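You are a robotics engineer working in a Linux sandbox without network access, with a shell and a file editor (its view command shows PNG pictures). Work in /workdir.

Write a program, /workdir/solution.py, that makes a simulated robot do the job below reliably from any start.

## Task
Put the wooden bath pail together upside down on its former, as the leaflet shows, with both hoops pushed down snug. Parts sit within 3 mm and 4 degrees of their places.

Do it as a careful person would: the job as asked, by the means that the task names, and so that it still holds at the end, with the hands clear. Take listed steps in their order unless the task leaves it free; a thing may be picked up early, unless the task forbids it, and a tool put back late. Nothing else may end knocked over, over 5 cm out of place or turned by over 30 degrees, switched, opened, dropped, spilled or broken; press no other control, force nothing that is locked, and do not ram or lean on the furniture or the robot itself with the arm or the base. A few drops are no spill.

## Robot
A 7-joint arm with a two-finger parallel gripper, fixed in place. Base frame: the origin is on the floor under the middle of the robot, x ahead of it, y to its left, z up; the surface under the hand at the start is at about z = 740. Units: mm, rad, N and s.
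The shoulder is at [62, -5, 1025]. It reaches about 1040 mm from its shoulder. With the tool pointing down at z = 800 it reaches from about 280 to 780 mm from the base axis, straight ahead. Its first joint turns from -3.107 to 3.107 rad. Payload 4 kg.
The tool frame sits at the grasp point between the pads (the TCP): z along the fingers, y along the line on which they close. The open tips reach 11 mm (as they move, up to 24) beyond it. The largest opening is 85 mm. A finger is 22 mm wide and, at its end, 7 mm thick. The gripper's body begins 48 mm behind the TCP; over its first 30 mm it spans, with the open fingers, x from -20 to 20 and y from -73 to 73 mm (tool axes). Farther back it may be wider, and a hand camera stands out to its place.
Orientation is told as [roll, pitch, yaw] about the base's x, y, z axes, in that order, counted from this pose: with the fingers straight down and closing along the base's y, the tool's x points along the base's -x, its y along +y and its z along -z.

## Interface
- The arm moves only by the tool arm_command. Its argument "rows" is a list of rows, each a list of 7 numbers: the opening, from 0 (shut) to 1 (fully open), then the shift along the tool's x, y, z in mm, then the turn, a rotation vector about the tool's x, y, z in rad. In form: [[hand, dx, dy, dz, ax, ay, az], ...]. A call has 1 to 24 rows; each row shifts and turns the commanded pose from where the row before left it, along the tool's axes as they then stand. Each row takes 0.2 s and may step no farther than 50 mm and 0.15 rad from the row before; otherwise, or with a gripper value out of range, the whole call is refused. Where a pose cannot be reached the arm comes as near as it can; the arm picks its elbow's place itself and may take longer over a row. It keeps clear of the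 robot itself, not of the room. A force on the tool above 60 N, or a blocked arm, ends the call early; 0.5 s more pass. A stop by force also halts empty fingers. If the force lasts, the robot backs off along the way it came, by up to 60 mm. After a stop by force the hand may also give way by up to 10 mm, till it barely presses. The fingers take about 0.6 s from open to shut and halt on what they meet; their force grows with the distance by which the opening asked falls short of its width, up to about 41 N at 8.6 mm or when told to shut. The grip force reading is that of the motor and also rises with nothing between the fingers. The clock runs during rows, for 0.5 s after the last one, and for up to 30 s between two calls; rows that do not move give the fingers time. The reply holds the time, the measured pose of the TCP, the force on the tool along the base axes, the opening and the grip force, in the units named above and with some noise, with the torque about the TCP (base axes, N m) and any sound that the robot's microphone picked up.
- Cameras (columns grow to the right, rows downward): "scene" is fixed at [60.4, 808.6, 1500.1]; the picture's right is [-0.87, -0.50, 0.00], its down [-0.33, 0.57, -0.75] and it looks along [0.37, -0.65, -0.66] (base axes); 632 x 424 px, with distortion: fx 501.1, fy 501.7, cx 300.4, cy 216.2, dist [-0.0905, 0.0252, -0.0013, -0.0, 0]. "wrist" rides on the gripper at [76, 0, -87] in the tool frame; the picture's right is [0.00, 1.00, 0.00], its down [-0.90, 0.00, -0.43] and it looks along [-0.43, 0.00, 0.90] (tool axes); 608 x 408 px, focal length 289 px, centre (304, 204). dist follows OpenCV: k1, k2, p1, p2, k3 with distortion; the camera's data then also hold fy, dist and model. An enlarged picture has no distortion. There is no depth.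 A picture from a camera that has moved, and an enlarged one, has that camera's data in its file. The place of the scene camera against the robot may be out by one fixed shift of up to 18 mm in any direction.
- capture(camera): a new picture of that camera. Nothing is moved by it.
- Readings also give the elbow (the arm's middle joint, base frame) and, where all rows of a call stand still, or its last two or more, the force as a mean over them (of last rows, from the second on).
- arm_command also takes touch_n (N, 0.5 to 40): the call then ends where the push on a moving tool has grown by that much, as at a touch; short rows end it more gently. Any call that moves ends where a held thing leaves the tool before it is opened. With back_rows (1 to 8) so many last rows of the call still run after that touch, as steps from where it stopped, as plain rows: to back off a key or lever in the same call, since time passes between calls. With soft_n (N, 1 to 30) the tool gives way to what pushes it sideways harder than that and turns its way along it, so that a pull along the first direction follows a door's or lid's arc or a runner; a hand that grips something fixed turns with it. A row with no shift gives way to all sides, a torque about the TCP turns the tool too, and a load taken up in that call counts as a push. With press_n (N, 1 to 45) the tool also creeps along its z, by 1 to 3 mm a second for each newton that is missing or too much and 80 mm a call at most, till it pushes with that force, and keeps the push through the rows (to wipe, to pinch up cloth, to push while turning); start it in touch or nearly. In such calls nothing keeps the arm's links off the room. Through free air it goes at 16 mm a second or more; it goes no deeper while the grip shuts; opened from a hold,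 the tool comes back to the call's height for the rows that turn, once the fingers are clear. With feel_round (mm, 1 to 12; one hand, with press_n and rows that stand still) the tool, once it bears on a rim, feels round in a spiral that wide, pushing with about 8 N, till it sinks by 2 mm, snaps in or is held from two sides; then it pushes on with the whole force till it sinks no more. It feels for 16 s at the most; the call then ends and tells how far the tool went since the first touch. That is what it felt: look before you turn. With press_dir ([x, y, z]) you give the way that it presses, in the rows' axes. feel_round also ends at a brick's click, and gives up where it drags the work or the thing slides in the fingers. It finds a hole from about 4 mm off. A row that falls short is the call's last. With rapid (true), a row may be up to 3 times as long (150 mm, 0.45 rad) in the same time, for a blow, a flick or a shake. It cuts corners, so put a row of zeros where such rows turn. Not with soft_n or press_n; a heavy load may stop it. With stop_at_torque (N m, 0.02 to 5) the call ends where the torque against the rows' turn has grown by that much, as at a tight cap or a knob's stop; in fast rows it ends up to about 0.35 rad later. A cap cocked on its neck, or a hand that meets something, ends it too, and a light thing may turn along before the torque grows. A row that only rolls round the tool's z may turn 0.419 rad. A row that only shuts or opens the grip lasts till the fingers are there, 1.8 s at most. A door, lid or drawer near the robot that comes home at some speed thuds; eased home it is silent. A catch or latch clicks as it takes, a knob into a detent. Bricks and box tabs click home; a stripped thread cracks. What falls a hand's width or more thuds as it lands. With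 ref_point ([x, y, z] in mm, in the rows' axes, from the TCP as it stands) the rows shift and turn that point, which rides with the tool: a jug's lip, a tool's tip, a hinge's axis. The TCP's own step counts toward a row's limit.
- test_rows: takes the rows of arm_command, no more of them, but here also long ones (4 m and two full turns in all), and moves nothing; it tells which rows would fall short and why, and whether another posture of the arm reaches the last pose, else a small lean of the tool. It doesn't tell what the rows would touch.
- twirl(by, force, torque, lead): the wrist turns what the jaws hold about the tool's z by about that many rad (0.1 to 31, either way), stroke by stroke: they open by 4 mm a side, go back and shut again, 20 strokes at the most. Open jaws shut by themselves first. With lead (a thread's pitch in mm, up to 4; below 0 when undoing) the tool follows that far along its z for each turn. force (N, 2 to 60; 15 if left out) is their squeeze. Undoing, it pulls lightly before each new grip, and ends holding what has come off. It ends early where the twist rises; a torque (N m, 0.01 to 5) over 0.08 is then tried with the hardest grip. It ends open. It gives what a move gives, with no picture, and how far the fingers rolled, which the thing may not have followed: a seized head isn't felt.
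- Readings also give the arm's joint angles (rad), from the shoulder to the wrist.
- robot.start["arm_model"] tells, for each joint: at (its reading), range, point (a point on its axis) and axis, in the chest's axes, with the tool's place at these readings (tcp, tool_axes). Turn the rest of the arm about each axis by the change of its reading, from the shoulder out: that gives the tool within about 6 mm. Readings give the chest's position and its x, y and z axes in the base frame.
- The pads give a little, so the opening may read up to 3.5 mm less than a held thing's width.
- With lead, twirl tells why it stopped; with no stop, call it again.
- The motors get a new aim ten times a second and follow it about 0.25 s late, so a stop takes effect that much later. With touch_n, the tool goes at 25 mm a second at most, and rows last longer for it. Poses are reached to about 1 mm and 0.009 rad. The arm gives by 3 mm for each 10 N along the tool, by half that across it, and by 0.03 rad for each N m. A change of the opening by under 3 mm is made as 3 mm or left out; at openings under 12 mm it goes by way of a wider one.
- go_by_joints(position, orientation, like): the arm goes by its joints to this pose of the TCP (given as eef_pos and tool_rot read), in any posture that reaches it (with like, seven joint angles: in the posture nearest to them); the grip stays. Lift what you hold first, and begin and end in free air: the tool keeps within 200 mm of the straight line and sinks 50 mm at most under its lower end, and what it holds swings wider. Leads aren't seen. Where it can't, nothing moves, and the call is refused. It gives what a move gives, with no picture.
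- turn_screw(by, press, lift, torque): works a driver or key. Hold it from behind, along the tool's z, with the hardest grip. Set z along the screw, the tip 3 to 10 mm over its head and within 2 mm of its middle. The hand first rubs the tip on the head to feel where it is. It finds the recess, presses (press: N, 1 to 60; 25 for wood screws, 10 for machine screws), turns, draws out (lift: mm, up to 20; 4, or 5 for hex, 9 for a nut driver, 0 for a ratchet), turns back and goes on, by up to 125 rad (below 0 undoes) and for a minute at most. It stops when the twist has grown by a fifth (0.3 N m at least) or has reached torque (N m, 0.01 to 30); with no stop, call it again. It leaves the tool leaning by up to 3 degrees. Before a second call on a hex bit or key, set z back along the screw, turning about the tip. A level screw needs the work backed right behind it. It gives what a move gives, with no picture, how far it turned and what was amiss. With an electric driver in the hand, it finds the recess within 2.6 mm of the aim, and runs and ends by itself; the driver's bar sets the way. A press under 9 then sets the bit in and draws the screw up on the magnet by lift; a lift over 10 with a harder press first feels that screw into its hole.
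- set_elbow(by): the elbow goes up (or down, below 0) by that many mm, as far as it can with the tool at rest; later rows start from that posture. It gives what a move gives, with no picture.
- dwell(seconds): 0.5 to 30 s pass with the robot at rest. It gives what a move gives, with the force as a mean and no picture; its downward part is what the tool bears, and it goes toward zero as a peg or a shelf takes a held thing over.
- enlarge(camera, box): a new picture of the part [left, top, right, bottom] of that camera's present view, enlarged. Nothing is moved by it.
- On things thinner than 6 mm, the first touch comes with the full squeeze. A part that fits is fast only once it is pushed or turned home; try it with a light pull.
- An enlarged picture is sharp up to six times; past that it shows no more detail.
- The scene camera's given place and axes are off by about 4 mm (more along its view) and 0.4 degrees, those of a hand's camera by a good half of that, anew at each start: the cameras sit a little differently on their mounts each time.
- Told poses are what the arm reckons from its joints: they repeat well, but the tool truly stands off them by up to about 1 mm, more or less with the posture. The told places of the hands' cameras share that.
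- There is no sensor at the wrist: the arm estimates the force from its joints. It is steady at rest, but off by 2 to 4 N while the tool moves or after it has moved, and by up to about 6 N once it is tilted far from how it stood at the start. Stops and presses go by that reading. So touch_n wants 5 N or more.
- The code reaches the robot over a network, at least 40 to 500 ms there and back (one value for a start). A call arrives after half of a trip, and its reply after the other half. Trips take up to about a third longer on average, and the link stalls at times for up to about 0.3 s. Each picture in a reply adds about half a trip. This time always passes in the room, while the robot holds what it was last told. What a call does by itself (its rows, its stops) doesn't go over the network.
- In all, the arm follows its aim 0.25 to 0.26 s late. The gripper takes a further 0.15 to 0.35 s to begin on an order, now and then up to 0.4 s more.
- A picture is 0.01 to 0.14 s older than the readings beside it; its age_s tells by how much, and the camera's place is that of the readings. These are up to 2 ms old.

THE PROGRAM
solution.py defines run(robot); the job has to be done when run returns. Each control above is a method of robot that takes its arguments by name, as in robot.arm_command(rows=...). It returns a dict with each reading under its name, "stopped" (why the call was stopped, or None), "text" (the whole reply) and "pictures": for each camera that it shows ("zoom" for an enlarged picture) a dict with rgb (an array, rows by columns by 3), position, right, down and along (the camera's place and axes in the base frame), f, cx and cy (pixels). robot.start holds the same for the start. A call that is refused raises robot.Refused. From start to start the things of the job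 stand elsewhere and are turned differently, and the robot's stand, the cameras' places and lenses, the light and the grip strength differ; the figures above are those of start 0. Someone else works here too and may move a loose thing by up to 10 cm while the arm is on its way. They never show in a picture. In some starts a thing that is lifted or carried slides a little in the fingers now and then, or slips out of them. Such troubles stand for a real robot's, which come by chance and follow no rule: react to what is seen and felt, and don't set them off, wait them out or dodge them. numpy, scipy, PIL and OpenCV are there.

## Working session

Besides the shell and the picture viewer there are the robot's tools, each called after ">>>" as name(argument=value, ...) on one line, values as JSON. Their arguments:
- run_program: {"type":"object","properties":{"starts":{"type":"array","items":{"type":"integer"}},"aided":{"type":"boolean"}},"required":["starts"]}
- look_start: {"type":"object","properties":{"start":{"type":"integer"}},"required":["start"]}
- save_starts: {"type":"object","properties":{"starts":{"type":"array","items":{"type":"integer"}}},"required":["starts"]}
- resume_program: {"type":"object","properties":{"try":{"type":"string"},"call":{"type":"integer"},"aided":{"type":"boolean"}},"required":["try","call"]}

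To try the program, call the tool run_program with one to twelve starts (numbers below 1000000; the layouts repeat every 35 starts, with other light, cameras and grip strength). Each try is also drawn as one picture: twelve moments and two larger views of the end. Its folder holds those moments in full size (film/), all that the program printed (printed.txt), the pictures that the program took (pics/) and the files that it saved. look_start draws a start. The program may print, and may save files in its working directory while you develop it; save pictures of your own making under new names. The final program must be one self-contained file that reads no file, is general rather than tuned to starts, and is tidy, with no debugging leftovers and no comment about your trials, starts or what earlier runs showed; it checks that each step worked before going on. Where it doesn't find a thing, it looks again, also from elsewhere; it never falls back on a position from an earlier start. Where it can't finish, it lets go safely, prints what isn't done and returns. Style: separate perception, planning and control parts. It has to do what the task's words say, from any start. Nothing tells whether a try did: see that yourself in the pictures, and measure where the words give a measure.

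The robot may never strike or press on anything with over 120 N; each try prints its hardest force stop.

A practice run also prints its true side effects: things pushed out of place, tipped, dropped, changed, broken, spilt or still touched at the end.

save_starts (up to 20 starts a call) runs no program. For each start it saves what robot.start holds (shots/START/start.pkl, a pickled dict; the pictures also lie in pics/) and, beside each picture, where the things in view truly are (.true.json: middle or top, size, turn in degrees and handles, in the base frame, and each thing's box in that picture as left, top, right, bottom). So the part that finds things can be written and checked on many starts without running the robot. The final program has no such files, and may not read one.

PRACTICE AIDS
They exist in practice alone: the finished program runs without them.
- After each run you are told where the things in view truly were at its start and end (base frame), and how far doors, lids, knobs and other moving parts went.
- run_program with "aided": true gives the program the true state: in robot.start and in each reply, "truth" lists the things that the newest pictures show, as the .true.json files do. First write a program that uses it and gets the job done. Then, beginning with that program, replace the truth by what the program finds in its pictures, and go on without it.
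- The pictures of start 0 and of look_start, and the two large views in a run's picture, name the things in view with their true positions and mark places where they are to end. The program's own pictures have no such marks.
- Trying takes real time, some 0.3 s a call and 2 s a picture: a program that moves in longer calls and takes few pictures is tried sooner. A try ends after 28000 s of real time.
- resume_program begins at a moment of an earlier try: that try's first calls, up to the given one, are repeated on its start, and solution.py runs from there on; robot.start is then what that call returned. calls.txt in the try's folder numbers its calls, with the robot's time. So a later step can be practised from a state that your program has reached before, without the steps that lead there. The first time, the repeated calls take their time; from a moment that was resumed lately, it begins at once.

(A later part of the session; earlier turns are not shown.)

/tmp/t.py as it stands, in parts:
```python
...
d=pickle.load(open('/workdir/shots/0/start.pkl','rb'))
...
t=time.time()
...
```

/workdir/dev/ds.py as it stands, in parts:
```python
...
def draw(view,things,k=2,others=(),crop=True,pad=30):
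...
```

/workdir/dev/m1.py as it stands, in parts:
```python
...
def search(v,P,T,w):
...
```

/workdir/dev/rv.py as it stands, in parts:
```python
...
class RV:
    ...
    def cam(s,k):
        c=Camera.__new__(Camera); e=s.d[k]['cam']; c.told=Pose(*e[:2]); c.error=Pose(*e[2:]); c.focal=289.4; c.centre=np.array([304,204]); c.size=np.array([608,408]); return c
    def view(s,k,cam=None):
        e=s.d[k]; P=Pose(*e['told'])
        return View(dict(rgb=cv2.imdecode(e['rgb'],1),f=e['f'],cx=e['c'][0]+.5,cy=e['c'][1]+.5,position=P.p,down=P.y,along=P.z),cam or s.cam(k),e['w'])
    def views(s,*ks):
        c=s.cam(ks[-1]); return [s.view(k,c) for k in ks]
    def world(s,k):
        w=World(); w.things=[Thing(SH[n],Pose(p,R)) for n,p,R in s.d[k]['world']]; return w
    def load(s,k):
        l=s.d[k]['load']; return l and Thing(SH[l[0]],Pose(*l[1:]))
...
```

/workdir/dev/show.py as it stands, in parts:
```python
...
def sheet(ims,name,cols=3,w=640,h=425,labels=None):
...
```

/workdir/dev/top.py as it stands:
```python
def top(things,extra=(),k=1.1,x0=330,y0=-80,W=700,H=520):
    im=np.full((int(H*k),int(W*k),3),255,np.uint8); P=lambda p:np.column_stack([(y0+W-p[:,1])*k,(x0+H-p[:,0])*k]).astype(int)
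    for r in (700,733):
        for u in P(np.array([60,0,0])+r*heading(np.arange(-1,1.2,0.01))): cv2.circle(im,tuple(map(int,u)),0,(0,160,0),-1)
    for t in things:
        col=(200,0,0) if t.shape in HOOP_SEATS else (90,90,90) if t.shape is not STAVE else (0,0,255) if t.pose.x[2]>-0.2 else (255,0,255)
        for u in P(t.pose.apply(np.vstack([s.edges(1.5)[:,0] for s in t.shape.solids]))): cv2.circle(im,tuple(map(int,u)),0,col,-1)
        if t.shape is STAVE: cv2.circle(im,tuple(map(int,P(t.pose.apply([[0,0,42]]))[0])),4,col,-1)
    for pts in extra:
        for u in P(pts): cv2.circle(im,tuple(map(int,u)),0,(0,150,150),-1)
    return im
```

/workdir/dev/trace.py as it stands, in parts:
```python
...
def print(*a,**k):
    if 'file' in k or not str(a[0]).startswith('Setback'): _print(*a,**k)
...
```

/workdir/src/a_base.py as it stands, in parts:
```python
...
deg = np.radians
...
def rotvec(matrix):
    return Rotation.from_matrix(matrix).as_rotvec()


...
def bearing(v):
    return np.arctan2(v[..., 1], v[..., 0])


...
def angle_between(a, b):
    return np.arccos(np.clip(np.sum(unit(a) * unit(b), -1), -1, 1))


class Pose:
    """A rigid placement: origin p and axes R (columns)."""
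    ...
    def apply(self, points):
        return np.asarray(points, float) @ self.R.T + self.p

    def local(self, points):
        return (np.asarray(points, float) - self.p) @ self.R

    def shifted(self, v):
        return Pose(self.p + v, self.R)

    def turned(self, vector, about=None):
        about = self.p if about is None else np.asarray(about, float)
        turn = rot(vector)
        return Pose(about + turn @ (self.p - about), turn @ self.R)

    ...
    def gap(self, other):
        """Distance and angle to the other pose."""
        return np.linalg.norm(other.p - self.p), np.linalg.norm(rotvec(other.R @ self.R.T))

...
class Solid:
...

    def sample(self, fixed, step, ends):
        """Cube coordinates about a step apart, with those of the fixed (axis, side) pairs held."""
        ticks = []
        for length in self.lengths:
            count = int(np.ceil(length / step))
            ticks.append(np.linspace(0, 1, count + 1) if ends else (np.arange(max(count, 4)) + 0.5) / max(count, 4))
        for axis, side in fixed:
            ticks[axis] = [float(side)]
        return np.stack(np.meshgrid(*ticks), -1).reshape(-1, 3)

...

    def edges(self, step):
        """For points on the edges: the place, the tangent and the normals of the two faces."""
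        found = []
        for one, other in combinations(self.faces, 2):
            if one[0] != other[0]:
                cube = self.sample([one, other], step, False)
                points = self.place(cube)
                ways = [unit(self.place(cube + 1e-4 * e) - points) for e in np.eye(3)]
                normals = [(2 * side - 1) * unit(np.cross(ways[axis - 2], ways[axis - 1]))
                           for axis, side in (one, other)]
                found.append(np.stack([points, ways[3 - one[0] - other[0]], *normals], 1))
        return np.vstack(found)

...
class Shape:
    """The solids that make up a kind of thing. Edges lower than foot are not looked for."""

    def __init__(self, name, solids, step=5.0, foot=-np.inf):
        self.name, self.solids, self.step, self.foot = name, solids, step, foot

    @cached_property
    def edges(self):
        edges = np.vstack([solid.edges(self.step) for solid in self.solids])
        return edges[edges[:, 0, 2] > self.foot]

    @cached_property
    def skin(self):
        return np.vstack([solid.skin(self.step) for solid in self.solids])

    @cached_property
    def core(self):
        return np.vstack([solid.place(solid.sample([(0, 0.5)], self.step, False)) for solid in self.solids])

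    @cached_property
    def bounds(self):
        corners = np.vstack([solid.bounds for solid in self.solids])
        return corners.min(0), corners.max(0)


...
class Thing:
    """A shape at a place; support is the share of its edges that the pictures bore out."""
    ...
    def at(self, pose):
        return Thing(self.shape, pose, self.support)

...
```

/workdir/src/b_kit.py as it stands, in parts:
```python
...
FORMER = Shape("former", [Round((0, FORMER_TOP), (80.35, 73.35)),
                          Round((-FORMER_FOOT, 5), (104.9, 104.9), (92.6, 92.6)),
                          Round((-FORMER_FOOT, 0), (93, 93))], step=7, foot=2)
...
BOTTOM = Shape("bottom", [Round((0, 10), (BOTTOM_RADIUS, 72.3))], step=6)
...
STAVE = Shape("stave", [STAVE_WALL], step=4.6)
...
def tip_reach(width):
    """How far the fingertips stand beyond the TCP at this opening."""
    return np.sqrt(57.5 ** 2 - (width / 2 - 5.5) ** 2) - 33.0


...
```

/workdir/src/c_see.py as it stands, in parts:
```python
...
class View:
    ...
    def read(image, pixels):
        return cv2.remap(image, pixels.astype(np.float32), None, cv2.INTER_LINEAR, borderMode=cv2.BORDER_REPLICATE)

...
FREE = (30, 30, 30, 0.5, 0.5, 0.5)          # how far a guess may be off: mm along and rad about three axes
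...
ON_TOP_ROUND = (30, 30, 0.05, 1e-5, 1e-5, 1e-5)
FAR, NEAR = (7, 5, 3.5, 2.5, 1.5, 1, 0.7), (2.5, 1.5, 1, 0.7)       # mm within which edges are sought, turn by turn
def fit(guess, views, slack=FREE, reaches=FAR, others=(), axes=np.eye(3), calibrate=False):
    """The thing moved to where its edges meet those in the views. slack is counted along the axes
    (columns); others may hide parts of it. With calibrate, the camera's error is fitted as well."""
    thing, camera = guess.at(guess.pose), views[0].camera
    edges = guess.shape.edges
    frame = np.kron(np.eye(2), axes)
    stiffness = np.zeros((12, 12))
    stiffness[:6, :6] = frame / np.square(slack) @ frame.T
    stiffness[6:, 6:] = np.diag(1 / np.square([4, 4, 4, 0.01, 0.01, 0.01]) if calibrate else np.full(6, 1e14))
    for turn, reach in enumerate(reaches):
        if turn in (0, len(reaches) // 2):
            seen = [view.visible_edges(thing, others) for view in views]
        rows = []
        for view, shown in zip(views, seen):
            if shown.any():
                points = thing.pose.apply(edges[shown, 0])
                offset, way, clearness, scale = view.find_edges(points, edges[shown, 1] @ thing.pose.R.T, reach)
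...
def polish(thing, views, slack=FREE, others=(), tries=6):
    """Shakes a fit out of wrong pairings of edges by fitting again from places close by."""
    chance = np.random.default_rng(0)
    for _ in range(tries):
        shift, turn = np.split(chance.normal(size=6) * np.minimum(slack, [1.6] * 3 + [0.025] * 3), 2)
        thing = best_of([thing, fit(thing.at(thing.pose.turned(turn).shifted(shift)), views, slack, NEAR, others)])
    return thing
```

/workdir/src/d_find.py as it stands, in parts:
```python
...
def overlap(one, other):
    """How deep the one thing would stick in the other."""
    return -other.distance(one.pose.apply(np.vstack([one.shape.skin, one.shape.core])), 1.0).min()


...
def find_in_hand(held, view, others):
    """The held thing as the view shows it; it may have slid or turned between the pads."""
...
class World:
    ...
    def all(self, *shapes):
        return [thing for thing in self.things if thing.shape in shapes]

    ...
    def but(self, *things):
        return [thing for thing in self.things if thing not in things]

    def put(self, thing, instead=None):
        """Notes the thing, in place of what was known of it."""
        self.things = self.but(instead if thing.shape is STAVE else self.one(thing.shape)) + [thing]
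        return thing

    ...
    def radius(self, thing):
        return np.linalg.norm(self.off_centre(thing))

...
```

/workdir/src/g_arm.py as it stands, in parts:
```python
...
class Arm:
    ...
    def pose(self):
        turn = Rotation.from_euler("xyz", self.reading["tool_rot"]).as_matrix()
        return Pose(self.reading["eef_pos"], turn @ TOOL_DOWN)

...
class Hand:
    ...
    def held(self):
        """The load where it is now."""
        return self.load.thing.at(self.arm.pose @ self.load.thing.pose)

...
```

View /workdir/v/a.png

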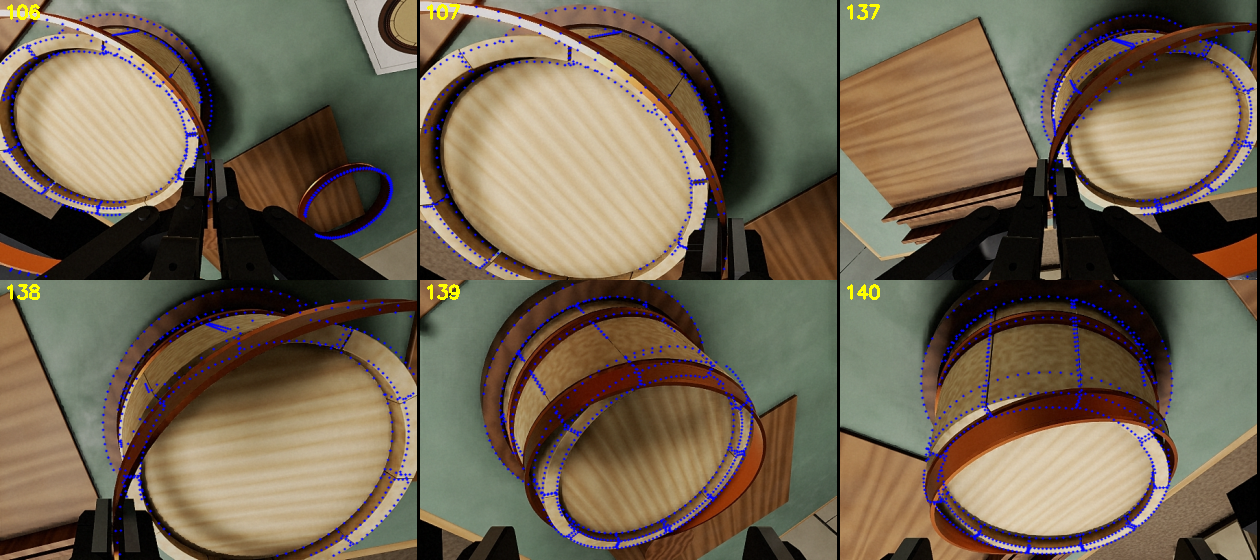

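```bash
cd /workdir && cat > dev/c1.py <<'EOF'
exec(open('/workdir/dev/rv.py').read().split("if __name__")[0])
for s in (0,1,3,8,9,10):
    r=RV(f'021_start{s}'); cam=r.cam(12); e0=cam.error
    f=r.world(12).one(FORMER)
    cal=[r.view(k,cam) for k in range(4,8)]
    ks=[k for k in range(1,len(r.d)) if r.d[k]['load'] and r.d[k-1]['load'] and r.d[k]['load'][0]=='stave' and np.allclose(r.d[k]['told'][0],r.d[k-1]['told'][0],atol=1)][:7]
    V=[r.view(k,cam) for k in ks]
    for v,k in zip(V,ks): v.load=[r.load(k).at(v.tool@r.load(k).pose)]+[t for t in r.world(k).all(STAVE,BOTTOM)]
    print(s,'yaws',[round(np.degrees(bearing(v.tool.x))) for v in cal],'lean',[round(np.degrees(angle_between(v.pose.z,-Z))) for v in cal],'err',e0.p,np.degrees(rotvec(e0.R)))
    one=lambda f:np.array([(fit(f,[v],ON_TOP_ROUND,FAR[2:]).pose.p-f.pose.p)[:2] for v in cal+V])
    print('   before',np.linalg.norm(one(f),axis=1).round(1))
    g=fit(f,cal+V,ON_TOP_ROUND,(*FAR[2:],0.7,0.7,0.7),calibrate=True)
    print('   after ',np.linalg.norm(one(g),axis=1).round(1),'err',cam.error.p,np.degrees(rotvec(cam.error.R)),(g.pose.p-f.pose.p)[:2],round(g.support,2))
EOF
python3 dev/c1.py
```

```text
0 yaws [59, 149, -9, 120] lean [20, 34, 29, 35] err [1.33 3.17 3.  ] [ 0.12  0.06 -0.21]
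   before [0.2 0.1 0.1 0.2 0.8 0.4 0.2 0.2 0.4 0.1 0.1]
   after  [0.2 0.  0.1 0.1 0.4 0.1 0.3 0.1 0.1 0.  0.2] err [1.49 3.42 2.94] [ 0.17 -0.   -0.07] [-0.11  0.  ] 0.74
1 yaws [30, -62, 69, -28] lean [21, 31, 29, 34] err [-1.15 -1.1   1.06] [0.1  0.07 0.2 ]
   before [0.4 1.3 0.2 0.1 2.5 1.8 1.3 1.  3.3 0.6 0.7]
   after  [0.3 0.5 1.5 0.5 1.  0.9 0.2 0.5 1.2 0.2 0.3] err [-1.24  1.25  1.34] [0.33 0.1  0.05] [-1.11  0.2 ] 0.51
3 yaws [60, -29, 69, 0] lean [35, 34, 29, 7] err [-1.16  0.65  0.35] [-0.15  0.12 -0.3 ]
   before [0.3 0.1 0.4 0.2 0.2 1.  0.7 0.6 1.4 0.3 0.5]
   after  [0.2 0.4 0.7 0.3 0.1 0.6 0.2 0.1 0.4 0.1 0.1] err [-0.4   0.46  0.2 ] [-0.13 -0.03 -0.18] [0.46 0.07] 0.63
8 yaws [57, 118, -39, 58] lean [18, 34, 28, 34] err [2.76 2.18 0.97] [ 0.22  0.33 -0.25]
   before [0.1 0.2 0.2 0.3 0.3 1.  0.7 1.3 1.  0.8 0.9]
   after  [0.1 0.1 0.6 0.3 0.1 0.2 0.3 0.2 0.1 0.  0. ] err [3.63 2.47 1.02] [0.25 0.16 0.05] [ 0.23 -0.2 ] 0.71
9 yaws [60, -29, -92, -60] lean [35, 34, 32, 7] err [-0.41  0.19 -3.24] [-0.19 -0.09  0.09]
   before [0.  0.1 0.1 0.1 0.2 0.2 0.3 0.1 0.1 0.1 0.4]
   after  [0.1 0.1 0.1 0.1 0.1 0.  0.2 0.1 0.2 0.1 0.2] err [-0.27  0.44 -3.29] [-0.14 -0.1   0.08] [-0.02 -0.04] 0.68
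10 yaws [29, -29, -92, -60] lean [34, 34, 32, 7] err [0.8  0.2  1.64] [-0.01 -0.1   0.14]
   before [0.1 0.4 0.1 0.2 0.4 0.6 0.3 0.5 0.4 0.3 0.3]
   after  [0.2 0.4 0.2 0.2 0.2 0.3 0.2 0.2 0.3 0.1 0.1] err [0.55 0.45 1.59] [ 0.04 -0.03  0.01] [ 0.06 -0.03] 0.69
```

```bash
cd /workdir && sed -i 's/np.square(\[4, 4, 4, 0.01, 0.01, 0.01\])/np.square([2.5, 2.5, 3.5, 0.004, 0.004, 0.004])/' src/c_see.py && cat > dev/c1.py <<'EOF'
exec(open('/workdir/dev/rv.py').read().split("if __name__")[0])
for s in (0,1,3,5,8,9,10):
    r=RV(f'021_start{s}'); cam=r.cam(12); e0=cam.error
    f=r.world(12).one(FORMER)
    A=[r.view(k,cam) for k in range(8)]
    ks=[k for k in range(1,len(r.d)) if r.d[k]['load'] and r.d[k-1]['load'] and r.d[k]['load'][0]=='stave' and np.allclose(r.d[k]['told'][0],r.d[k-1]['told'][0],atol=1)][:7]
    V=[r.view(k,cam) for k in ks]
    for v,k in zip(V,ks): v.load=[r.load(k).at(v.tool@r.load(k).pose)]+[t for t in r.world(k).all(STAVE,BOTTOM)]
    one=lambda f:np.array([(fit(f,[v],ON_TOP_ROUND,FAR[2:]).pose.p-f.pose.p)[:2] for v in V])
    for name,W in (('close',A[4:]),('all',A),('all+2',A+V[1:5:3])):
        cam.error=Pose(); g=fit(f,W,ON_TOP_ROUND,(9,*FAR,0.7),calibrate=True)
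        print(s,name,np.linalg.norm(one(g),axis=1).round(1),'err',cam.error.p,np.degrees(rotvec(cam.error.R)),round(g.support,2))
    if s==1:
        sheet([draw(v,[g],2) for v in A[4:]+V[:2]],'/workdir/v/a.png',3,430,380,list(range(6)))
EOF
python3 dev/c1.py
```

```text
0 close [0.6 0.2 0.1 0.1 0.2 0.1 0.2] err [1.42 2.99 2.95] [ 0.09  0.02 -0.1 ] 0.78
0 all [0.4 0.1 0.4 0.  0.1 0.2 0.3] err [1.82 3.22 2.92] [ 0.14 -0.06 -0.03] 0.76
0 all+2 [0.4 0.  0.4 0.  0.1 0.1 0.3] err [1.79 3.25 2.92] [ 0.14 -0.06 -0.03] 0.75
1 close [2.9 2.  1.3 1.1 3.3 0.4 0.5] err [-0.89 -1.13  0.98] [0.1  0.06 0.05] 0.6
1 all [1.2 0.8 0.8 0.6 0.6 0.5 0.7] err [-1.42 -0.55  1.31] [-0.01  0.18 -0.24] 0.61
1 all+2 [1.2 0.7 1.  0.6 0.4 0.5 0.6] err [-1.43 -0.5   1.47] [-0.01  0.17 -0.25] 0.59
3 close [0.1 1.2 0.7 0.6 1.2 0.  0.3] err [-0.9   0.73  0.39] [-0.14  0.05 -0.13] 0.67
3 all [0.2 0.5 0.5 0.1 0.8 0.1 0.3] err [-1.8   0.35  0.22] [-0.17  0.21 -0.08] 0.64
3 all+2 [0.3 0.2 0.4 0.2 0.6 0.3 0.3] err [-1.43  0.42  0.04] [-0.15  0.17 -0.05] 0.63
5 close [0.5 0.5 0.3 0.2 0.3 0.1 0.2] err [-0.05  1.69  4.07] [ 0.18  0.04 -0.14] 0.68
5 all [0.5 0.5 0.3 0.2 0.2 0.2 0.2] err [-0.27  2.    4.05] [ 0.23  0.09 -0.17] 0.7
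5 all+2 [0.5 0.4 0.3 0.2 0.2 0.1 0.1] err [-0.27  2.    4.06] [ 0.24  0.09 -0.16] 0.68
8 close [0.1 0.9 0.5 1.  0.7 0.6 0.6] err [3.13 1.85 0.93] [ 0.17  0.24 -0.11] 0.76
8 all [0.3 0.5 0.5 0.7 0.3 0.2 0.4] err [2.76 2.62 1.  ] [0.3  0.29 0.08] 0.73
8 all+2 [0.3 0.3 0.5 0.5 0.2 0.1 0.3] err [3.   2.52 0.95] [0.27 0.26 0.09] 0.71
9 close [0.2 0.1 0.4 0.1 0.  0.1 0.3] err [-0.48  0.32 -3.22] [-0.17 -0.07  0.05] 0.7
9 all [0.3 0.1 0.5 0.1 0.1 0.1 0.3] err [-0.74 -0.02 -3.26] [-0.23 -0.03  0.09] 0.69
9 all+2 [0.3 0.1 0.4 0.1 0.1 0.1 0.3] err [-0.7  -0.02 -3.3 ] [-0.23 -0.03  0.09] 0.69
10 close [0.3 0.5 0.3 0.4 0.3 0.1 0.2] err [0.62 0.16 1.64] [-0.02 -0.05  0.06] 0.71
10 all [0.2 0.5 0.3 0.4 0.3 0.1 0.1] err [ 0.66 -0.11  1.44] [-0.08 -0.05  0.03] 0.71
10 all+2 [0.2 0.4 0.2 0.3 0.3 0.1 0.1] err [ 0.6  -0.1   1.38] [-0.07 -0.04  0.03] 0.7
```

View /workdir/v/a.png

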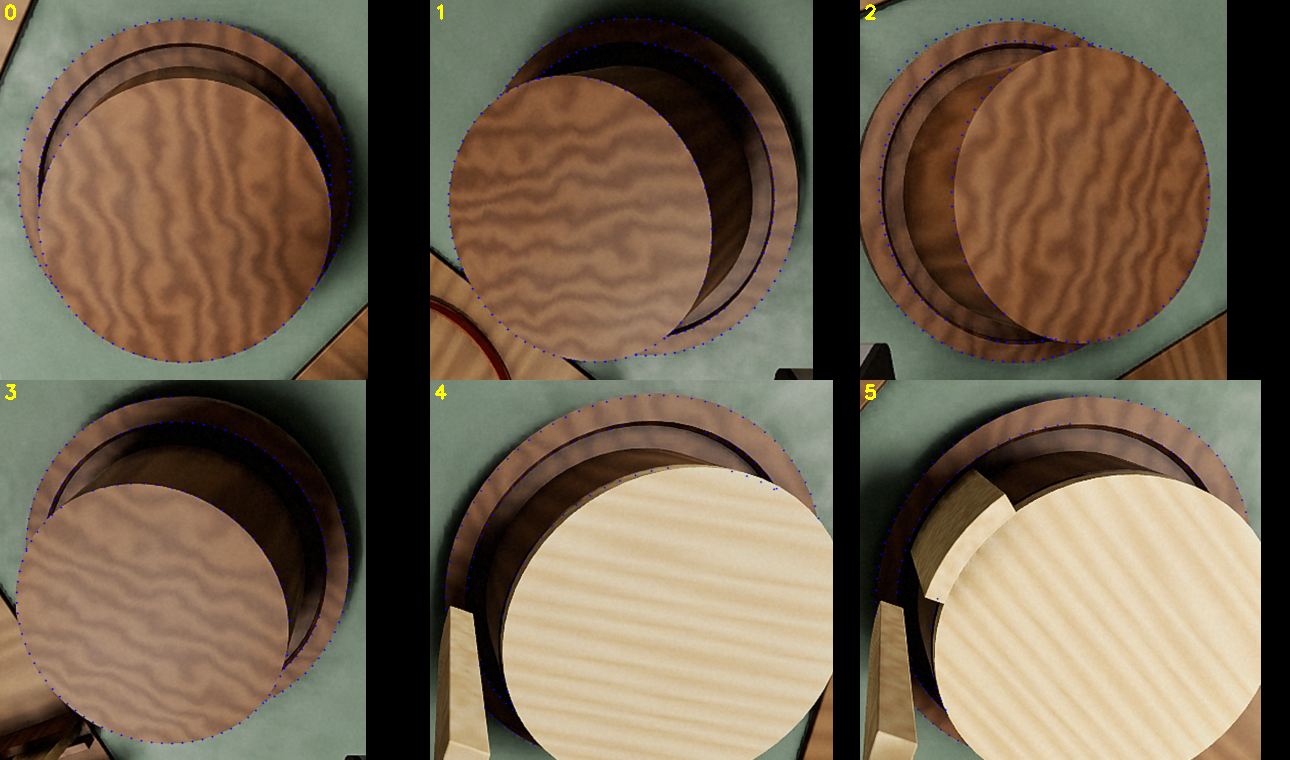

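```bash
cd /workdir && cat > dev/c2.py <<'EOF'
exec(open('/workdir/dev/rv.py').read().split("if __name__")[0])
for run,k0 in (('021_start8',81),('021_start1',87)):
    r=RV(run); V=r.views(*range(k0,k0+4)); w=r.world(k0)
    for st_ in w.all(STAVE):
        o=w.but(st_); s=polish(fit(st_,V,FREE,FAR[2:],o),V,FREE,o,2)
        print(run,round(np.degrees(bearing(s.pose.x))),round(s.support,2),'r',round(w.radius(s),1),'moved',np.round(s.pose.gap(st_.pose),2),[(t.shape.name[:3],round(overlap(s,t),1)) for t in o if overlap(s,t)>1.2])
        w.put(s,st_)
EOF
python3 dev/c2.py; grep -B3 -A8 -m1 SETBACK runs/021_start5/trace.txt | cut -c1-170;  grep -B22 -m1 "no way" runs/021_start5/trace.txt | grep -v ease | cut -c1-150 | tail -9; grep -A3 "review" runs/021_start5/trace.txt | grep -E "found|put" | tail -4 | cut -c1-150
```

```text
021_start8 -90 0.81 r 80.9 moved [2.39 0.02] [('sta', np.float64(2.0))]
021_start8 -52 0.73 r 80.2 moved [2.39 0.02] []
021_start8 -18 0.75 r 79.2 moved [0.87 0.01] []
021_start8 18 0.62 r 82.3 moved [4.18 0.07] [('for', np.float64(3.5))]
021_start8 54 0.76 r 79.3 moved [0.56 0.01] []
021_start8 90 0.8 r 80.1 moved [2.91 0.03] []
021_start8 126 0.8 r 78.6 moved [1.22 0.01] []
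021_start8 162 0.79 r 79.3 moved [0.59 0.02] []
021_start8 -161 0.77 r 80.2 moved [1.53 0.03] []
021_start8 -125 0.75 r 78.7 moved [1.2  0.02] []
021_start1 -90 0.54 r 78.2 moved [1.79 0.05] [('for', np.float64(3.4)), ('sta', np.float64(3.1))]
021_start1 -53 0.6 r 80.5 moved [3.24 0.02] [('sta', np.float64(1.9))]
021_start1 -18 0.6 r 80.3 moved [2.38 0.02] [('for', np.float64(1.3))]
021_start1 17 0.57 r 81.9 moved [4.02 0.05] [('for', np.float64(3.6))]
021_start1 54 0.55 r 79.6 moved [1.83 0.01] [('for', np.float64(1.7))]
021_start1 90 0.56 r 79.8 moved [1.4  0.01] [('for', np.float64(1.2))]
021_start1 125 0.64 r 80.1 moved [1.72 0.02] [('for', np.float64(1.6)), ('sta', np.float64(1.2))]
021_start1 160 0.63 r 80.0 moved [3.03 0.04] [('for', np.float64(1.9)), ('sta', np.float64(2.3))]
021_start1 -163 0.66 r 80.3 moved [2.73 0.04] [('for', np.float64(2.0))]
021_start1 -124 0.52 r 79.3 moved [1.3  0.06] []
247   take open30 w9.3 cost0.1 z [  -9.    0. -100.] at [-4.3  0.  64.4]
250   ease True [-0.7 -0.1 -0. ] F [ 0.1 -0.3  0.9]
252   STOP 149 arm_command stopped in row 6: the held thing left the tool; the commanded pose is  [483.9, 372.5, 915.9] [0.1, -0.3, 0.6] 0.0
253   SETBACK the stave slipped out of the fingers
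253 == recover call 149 pic 42 cpu11
254 == review call 150 pic 42 cpu11
264   put stave[419.  435.4 795.6] t0.4 s0.84 y-179 |e[-0.  -0.6 -0.4] t0 y-180
264   put stave[419.4 372.7 795.7] t0.2 s0.79 y180 |e[ 0.4 -0.3 -0.3] t0 y-180
264   put stave[563.8 434.5 762.1] t84.0 s0.86 y107 up |e[-0.2  0.5  0.1] t84 y113
264   found stave[478.4 377.2 795.6] t0.2 s0.72 y-180 |e[ 0.4  0.2 -0.4] t0 y-180
264 == search_staves call 156 pic 45 cpu14
264 == overview call 156 pic 45 cpu14
544   take open30 w9.3 cost0.1 z [-13.  -0. -99.] at [-4.3  0.  64.4]
551   holding 9.2 9.2
551 == set_stave_down call 320 pic 89 cpu26
555   inhand stave[482.1 -31.7 935.6] t0.5 s0.81 r88.7 y-162 |e[ 0.1  0.3 -1.4] t0 y-162 d [-1.1  0.3 -0.3] [-0.8  0.4  0.3]
555   former d[-0.2 -0.2] s0.68
563   put stave[490.6 -29.7 808. ] t0.7 s0.81 r79.8 y-162 |e[  0.6 -49.7   0. ] t0 y162
567   put stave[490.7 -29.8 808. ] t0.3 s0.77 r79.7 y-162 |e[-0.3  0.2 -0. ] t0 y-161
567 == move_stave call 332 pic 92 cpu26
567   SETBACK there is no way to take a stave
592   put stave[490.3  20.  807.7] t0.3 s0.77 r79.3 y161 |e[ 0.3 -0.  -0.3] t0 y162
592   put stave[490.9 -29.6 807.8] t0.6 s0.82 r79.4 y-161 |e[-0.1  0.4 -0.2] t0 y-161
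616   put stave[490.9  20.1 807.5] t0.9 s0.81 r78.8 y162 |e[ 0.9  0.1 -0.5] t0 y162
616   put stave[490.8 -29.6 807.6] t0.4 s0.85 r79.5 y-161 |e[-0.2  0.4 -0.4] t0 y-161
```

```bash
cd /workdir && grep -h found runs/021_start*/trace.txt | grep -v SETBACK | python3 -c "
import sys,re,numpy as np
for l in sys.stdin:
    e=re.search(r'\|e\[(.*?)\]',l); s=float(re.search(r' s([\d.]+)',l)[1]); e=np.linalg.norm([float(x) for x in e[1].split()]) if e else 99
    if e>3 or s<0.55: print(l.strip()[:130])
"; grep -E "== (rev|sear|over)|found" runs/021_start5/trace.txt | cut -c1-120 | sed -n '1,4p;12,19p'
```

```text
57   found stave[428.  332.8 793.2] t0.1 s0.69 y179 |e[-1.  -1.2 -2.8] t0 y180
57   found stave[427.9 396.1 793.3] t0.8 s0.68 y179 |e[-1.1 -0.9 -2.7] t0 y180
57   found stave[504.8 560.3 758. ] t84.2 s0.48 y114 up |e[-11.2  -2.7   6. ] t95 y-178
657   found stave[584.8 187.8 806.9] t0.7 s0.53 r81.0 y14 |e[ 0.8 -0.2 -1.1] t0 y18
280   found stave[848.9 240.3 751.1] t85.4 s0.48 y-161 up |e[266.9  53.3 -11.9] t73 y-112
588   found stave[866.7 335.6 773.3] t68.0 s0.49 y-156 up |e[256.7 213.6 -34.7] t0 y18
0 == overview call 0 pic 0 cpu0
25 == search_staves call 16 pic 8 cpu4
25 == review call 16 pic 8 cpu4
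44   found stave[418.7 435.5 795.9] t0.4 s0.81 y-179 |e[-0.3 -0.5 -0.1] t0 y-180
44   found stave[563.5 434.  762.9] t83.8 s0.74 y113 up |e[-0.5  0.   0.9] t84 y114
44   found stave[543.9 402.3 752.3] t94.8 s0.67 y-125 hollow |e[-0.1  0.3  0.3] t95 y-119
254 == review call 150 pic 42 cpu11
264   found stave[478.4 377.2 795.6] t0.2 s0.72 y-180 |e[ 0.4  0.2 -0.4] t0 y-180
264 == search_staves call 156 pic 45 cpu14
264 == overview call 156 pic 45 cpu14
280   found stave[848.9 240.3 751.1] t85.4 s0.48 y-161 up |e[266.9  53.3 -11.9] t73 y-112
367 == review call 218 pic 61 cpu19
```

```bash
cd /workdir && cat > dev/h1.py <<'EOF'
exec(open('/workdir/dev/rv.py').read().split("if __name__")[0])
if len(sys.argv)>3: exec(open(sys.argv[3]).read())
kind=sys.argv[1]; rng=np.random.default_rng(0); rows=[]
for d in sorted(glob.glob(f'/workdir/runs/{sys.argv[2]}_*')):
    L=open(d+'/trace.txt').read()
    import re
    ks=[int(m) for m in re.findall(r'== (?:set_stave_down|lay_hoop|lay_bottom) call \d+ pic (\d+)',L)]
    if not ks: continue
    r=RV(d.split('/')[-1])
    if d.endswith('021_start2'): ks.append(21)
    ks=[k for k in ks if k<len(r.d) and r.d[k]['load'] and (kind in r.d[k]['load'][0] or kind in('face','edge') and r.d[k]['load'][0]=='stave' and (r.d[k]['w']>30)==(kind=='edge'))]
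    if kind=='face': ks=ks[::3]
    for k in ks:
        v=r.view(k); l=r.load(k); h=l.at(v.tool@l.pose); O=r.world(k).things
        key={'stave':'pail stave','thin hoop':'thin','broad hoop':'broad','bottom':'bottom'}[l.shape.name]
        mid=Z*{'thin hoop':6,'broad hoop':10,'bottom':5}.get(l.shape.name,0); crit=-50*Z if l.shape is STAVE else mid
        T=min((np.array(x['centre']) for x in r.d[k]['truth'] if key in x['name']),key=lambda c:np.linalg.norm(c-h.pose.apply(mid)))
        t0=time.time(); ref=find_in_hand(h,v,O); dt=time.time()-t0; out=[]
        tips=v.tool.apply((tip_reach(r.d[k]['w'])-5)*Z)
        for a in ((4,-9,16,-28) if kind!='bottom' else (6,-15,35,-60)):
            g=h.at(h.pose.turned(v.tool.y*deg(a),tips).shifted(v.tool.R@[rng.uniform(-2,2),0,rng.uniform(-4,1)]))
            s=find_in_hand(g,v,O); out.append(np.linalg.norm(s.pose.apply(crit)-ref.pose.apply(crit)))
        e=lambda t:np.linalg.norm(t.pose.apply(mid)-T)
        rows.append([e(h),e(ref),ref.support,*out,dt])
        if kind!='face' or max(out)>4 or e(ref)>2.5: print(d.split('start')[1],k,f'prior {e(h):.1f} fit {e(ref):.1f} s{ref.support:.2f} t{np.degrees(angle_between(ref.pose.z,Z)):.1f}',np.round(out,1))
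rows=np.array(rows); print(len(rows),'mean',rows.mean(0),'bad',(rows[:,3:7]>3).mean(0))
EOF
python3 dev/h1.py face 021 > /tmp/a.txt & (python3 dev/h1.py hoop 021; python3 dev/h1.py bottom 021) > /tmp/b.txt; wait; tail -12 /tmp/a.txt; cat /tmp/b.txt
```

```text
6 42 prior 1.3 fit 1.9 s0.68 t0.9 [ 0.5 10.4  0.3 45.9]
6 54 prior 2.4 fit 1.0 s0.79 t0.9 [ 0.2  9.3  0.1 45.3]
6 74 prior 1.2 fit 0.8 s0.87 t0.6 [ 0.1  0.1  0.2 46.2]
8 30 prior 1.1 fit 1.0 s0.77 t1.4 [ 7.9  0.5 15.4 47.1]
8 42 prior 1.2 fit 0.7 s0.78 t1.0 [0.4 9.4 0.  0.2]
8 57 prior 0.9 fit 1.0 s0.77 t2.5 [ 0.2  0.2 18.4 44.9]
8 78 prior 1.1 fit 1.3 s0.80 t0.9 [ 0.8 16.5  0.6 46.8]
9 26 prior 0.6 fit 0.8 s0.81 t0.9 [ 7.3  6.9 20.2  0.1]
9 38 prior 1.3 fit 1.5 s0.81 t1.8 [ 6.9 11.4 20.5 44.1]
9 50 prior 1.6 fit 0.8 s0.66 t1.5 [ 0.1 59.2  0.1  0. ]
9 86 prior 1.4 fit 1.6 s0.83 t1.3 [ 0.   2.5 21.3 45.8]
31 mean [ 1.49  1.25  0.79  1.38  9.23  9.08 23.55  0.02] bad [0.16 0.77 0.58 0.55]
0 81 prior 1.9 fit 5.3 s0.73 t5.1 [4.5 6.7 1.  7.4]
0 93 prior 1.2 fit 1.1 s0.69 t0.0 [1.8 1.3 1.  0.4]
1 106 prior 2.0 fit 1.2 s0.73 t1.9 [0.6 3.8 0.7 0.8]
1 137 prior 3.2 fit 2.0 s0.42 t1.6 [2.1 4.8 0.9 2.8]
10 110 prior 3.3 fit 0.4 s0.75 t0.8 [0.5 0.1 0.3 0.6]
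10 122 prior 0.8 fit 0.9 s0.69 t1.5 [1.8 3.3 1.7 0.8]
3 93 prior 2.0 fit 0.5 s0.79 t0.4 [0.  0.2 5.8 0.1]
3 105 prior 2.2 fit 0.4 s0.81 t0.6 [0.  0.2 0.1 0.3]
6 85 prior 1.5 fit 1.2 s0.61 t0.4 [0.4 0.4 0.  7.3]
6 97 prior 2.3 fit 2.2 s0.55 t0.0 [1.4 3.  1.3 1.6]
9 110 prior 2.9 fit 0.9 s0.76 t0.8 [0.2 0.1 0.  0.2]
9 134 prior 0.2 fit 0.1 s0.74 t0.1 [0.2 0.4 0.4 5.4]
12 mean [1.96 1.34 0.69 1.14 2.03 1.1  2.29 0.04] bad [0.08 0.33 0.08 0.25]
0 16 prior 1.8 fit 5.6 s0.76 t0.8 [ 4.3  3.8 10.7 68.4]
1 16 prior 1.7 fit 2.0 s0.77 t1.0 [ 3.3 11.4  4.6 69.6]
10 16 prior 2.5 fit 2.5 s0.75 t0.1 [ 4.1 16.1  5.7 29.1]
2 16 prior 4.4 fit 4.4 s0.67 t0.3 [ 6.9 12.9  7.9 64.8]
2 21 prior 82.9 fit 65.5 s0.49 t5.4 [13.5 14.6 24.3 54.5]
3 16 prior 4.1 fit 4.0 s0.73 t0.2 [ 1.1 13.3  6.6 49.1]
5 16 prior 4.8 fit 3.6 s0.82 t0.7 [ 1.6 11.6  4.9 75.8]
6 16 prior 4.0 fit 4.0 s0.78 t0.4 [ 1.9 16.9  1.6 78.9]
8 16 prior 1.2 fit 1.3 s0.83 t0.2 [ 1.4  0.9  3.9 75. ]
9 16 prior 3.1 fit 3.1 s0.72 t0.2 [ 5.8  2.7  8.5 76.1]
10 mean [11.05  9.6   0.73  4.4  10.42  7.87 64.14  0.02] bad [0.6 0.8 0.9 1. ]
```

```bash
cd /workdir && python3 - <<'EOF'
exec(open('/workdir/dev/rv.py').read().split("if __name__")[0])
ims=[]
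for run,k in (('021_start6',42),('021_start8',30),('021_start9',38),('021_start9',86),('021_start6',74),('021_start8',57)):
    r=RV(run); v=r.view(k); l=r.load(k); h=find_in_hand(l.at(v.tool@l.pose),v,r.world(k).things)
    ims.append(draw(v,[h],2,pad=90))
sheet(ims,'/workdir/v/a.png',6,215,620,list(range(6)))
EOF
```

```text
(no output)
```

View /workdir/v/a.png

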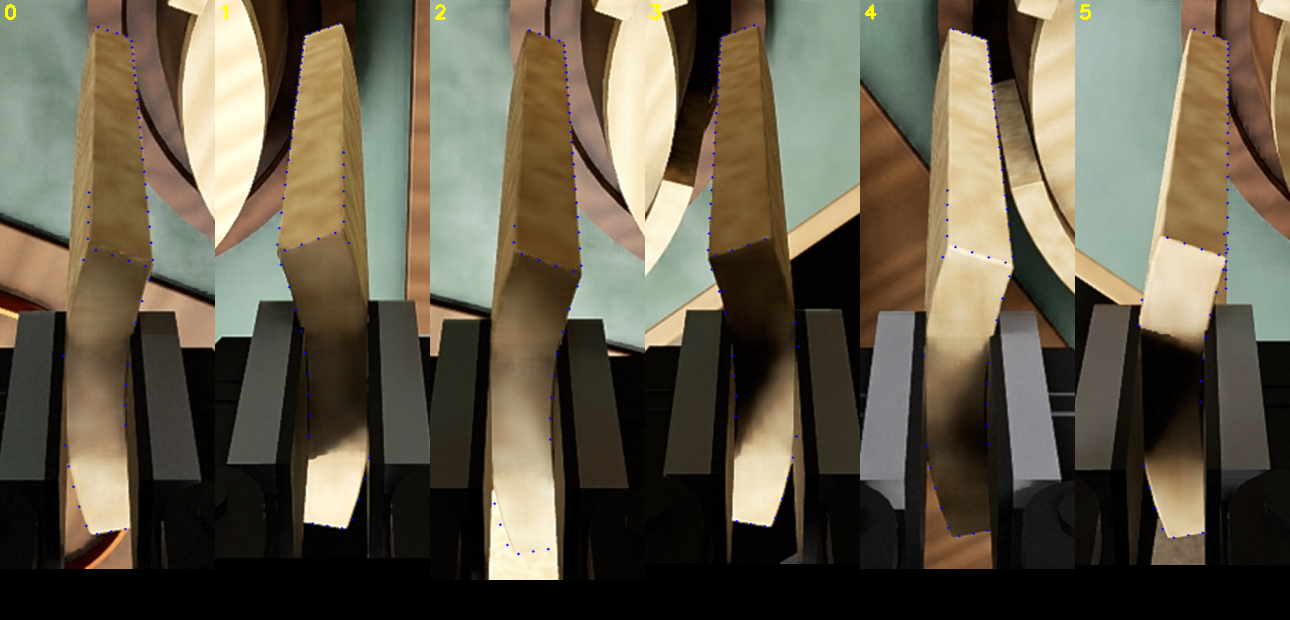

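```bash
cd /workdir && python3 - <<'EOF'
def sub(path, old, new, count=1):
    s=open(path).read(); assert old in s, (path, old); open(path,'w').write(s.replace(old,new,count))
A='src/a_base.py'
sub(A,'''    def sample(self, fixed, step, ends):
        """Cube coordinates about a step apart, with those of the fixed (axis, side) pairs held."""
        ticks = []
        for length in self.lengths:
            count = int(np.ceil(length / step))
            ticks.append(np.linspace(0, 1, count + 1) if ends else (np.arange(max(count, 4)) + 0.5) / max(count, 4))
''','''    def sample(self, fixed, step, ends, least=4):
        """Cube coordinates about a step apart, with those of the fixed (axis, side) pairs held."""
        ticks = []
        for length in self.lengths:
            count = max(int(np.ceil(length / step)), 1 if ends else least)
            ticks.append(np.linspace(0, 1, count + 1) if ends else (np.arange(count) + 0.5) / count)
''')
sub(A,'def edges(self, step):','def edges(self, step, least):')
sub(A,'cube = self.sample([one, other], step, False)','cube = self.sample([one, other], step, False, least)')
sub(A,'''Edges lower than foot are not looked for."""

    def __init__(self, name, solids, step=5.0, foot=-np.inf):
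        self.name, self.solids, self.step, self.foot = name, solids, step, foot''','''Edges lower than foot are not looked for; the others
    are looked for at points a step apart, and at no fewer than least."""

    def __init__(self, name, solids, step=5.0, foot=-np.inf, least=4):
        self.name, self.solids, self.step, self.foot, self.least = name, solids, step, foot, least''')
sub(A,'solid.edges(self.step) for','solid.edges(self.step, self.least) for')
EOF
cat > dev/v1.py <<'EOF'
def find_in_hand(held, view, others):
    """The held thing as the view shows it; it may have slid or turned between the pads."""
    close = Shape(held.shape.name, held.shape.solids, 5, least=20)
    axes, tips = view.tool.R, view.tool.apply(17 * Z)
    firm = fit(Thing(close, held.pose), [view], (0.4, 0.3, 0.4, 0.006, 0.006, 0.006), NEAR, others, axes)
    best, merit = firm, firm.support + 0.06
    widest = 100 if held.shape is BOTTOM else 40
    for turn, out in product(deg(np.arange(-widest, widest + 1, 4)), (0, 4)):
        guess = Thing(close, held.pose.turned(view.tool.y * turn, tips).shifted(view.tool.z * out))
        seen = fit(guess, [view], (4, 0.6, 4, 0.03, 0.06, 0.02), FAR[2:], others, axes)
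        distance, angle = seen.pose.gap(held.pose)
        pads = np.linalg.norm(seen.pose.apply(held.pose.local(tips)) - tips)
        score=seen.support - 0.1 * angle - 0.008*pads
        if score > merit:
            best, merit = seen, score
    return Thing(held.shape, best.pose, best.support)
EOF
python3 dev/h1.py face 021 dev/v1.py > /tmp/a.txt & (python3 dev/h1.py hoop 021 dev/v1.py; python3 dev/h1.py bottom 021 dev/v1.py) > /tmp/b.txt; wait; tail -12 /tmp/a.txt; cat /tmp/b.txt
```

```text
0 38 prior 1.4 fit 11.8 s0.71 t16.2 [7.5 3.5 3.2 3. ]
1 72 prior 2.2 fit 0.7 s0.75 t1.0 [ 0.1  0.1  0.1 53.2]
10 42 prior 1.1 fit 0.7 s0.69 t0.5 [ 0.   0.   0.2 29.4]
3 38 prior 1.4 fit 23.6 s0.76 t21.9 [1.4 1.6 2.  3.3]
5 38 prior 0.9 fit 0.8 s0.69 t1.1 [ 0.2  0.3  0.2 39.4]
5 58 prior 0.6 fit 1.2 s0.87 t0.6 [ 0.1  0.   0.1 48.7]
6 42 prior 1.3 fit 20.9 s0.71 t22.7 [7.5 1.5 2.  0.7]
8 42 prior 1.2 fit 0.5 s0.74 t0.9 [34.7  0.   0.   0.1]
8 57 prior 0.9 fit 1.1 s0.80 t2.4 [ 0.1  0.1  0.  53. ]
9 38 prior 1.3 fit 26.2 s0.76 t26.2 [8.  5.9 7.7 8. ]
31 mean [1.49 3.63 0.79 2.04 0.53 0.63 7.8  0.35] bad [0.13 0.06 0.06 0.26]
0 81 prior 1.9 fit 1.4 s0.63 t0.8 [0.2 4.5 0.  0.1]
0 93 prior 1.2 fit 3.0 s0.65 t4.3 [0.5 1.5 1.1 1.4]
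1 106 prior 2.0 fit 4.8 s0.69 t6.3 [0.2 1.4 1.  0.2]
1 137 prior 3.2 fit 2.0 s0.43 t1.2 [0.1 3.3 0.  0.2]
10 110 prior 3.3 fit 5.0 s0.72 t4.5 [0.  0.4 0.  4.8]
10 122 prior 0.8 fit 0.9 s0.63 t1.3 [2.9 0.1 0.1 0. ]
3 93 prior 2.0 fit 4.1 s0.72 t4.6 [0.  0.1 4.1 0.6]
3 105 prior 2.2 fit 0.9 s0.63 t0.4 [3.3 5.1 4.2 3.8]
6 85 prior 1.5 fit 1.4 s0.43 t0.2 [4.5 2.3 4.9 6.5]
6 97 prior 2.3 fit 1.8 s0.47 t0.4 [1.5 2.6 1.6 2.8]
9 110 prior 2.9 fit 4.8 s0.71 t4.6 [0.1 0.1 0.  5.2]
9 134 prior 0.2 fit 0.3 s0.62 t0.3 [3.4 0.7 3.1 0.6]
12 mean [1.96 2.54 0.61 1.41 1.84 1.68 2.19 0.38] bad [0.25 0.25 0.33 0.33]
0 16 prior 1.8 fit 3.0 s0.76 t0.8 [ 5.   3.  12.8  1.8]
1 16 prior 1.7 fit 2.0 s0.75 t0.9 [1.7 3.3 1.6 2.2]
10 16 prior 2.5 fit 2.5 s0.77 t0.1 [3.7 1.6 5.2 1.8]
2 16 prior 4.4 fit 4.4 s0.68 t0.3 [ 7.  12.9  6.7 88.5]
2 21 prior 82.9 fit 1.0 s0.94 t1.2 [ 0.4 44.8  0.4 47.6]
3 16 prior 4.1 fit 4.0 s0.74 t0.2 [1.1 2.9 4.  2.6]
5 16 prior 4.8 fit 3.9 s0.84 t0.7 [  0.1   0.9   1.1 100.9]
6 16 prior 4.0 fit 4.0 s0.77 t0.4 [  3.5   3.    5.6 105.1]
8 16 prior 1.2 fit 1.3 s0.80 t0.2 [2.4 1.2 3.4 1.5]
9 16 prior 3.1 fit 3.1 s0.71 t0.1 [  2.3   4.5   3.3 100.4]
10 mean [11.05  2.93  0.78  2.72  7.81  4.41 45.24  0.57] bad [0.4 0.6 0.7 0.5]
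```

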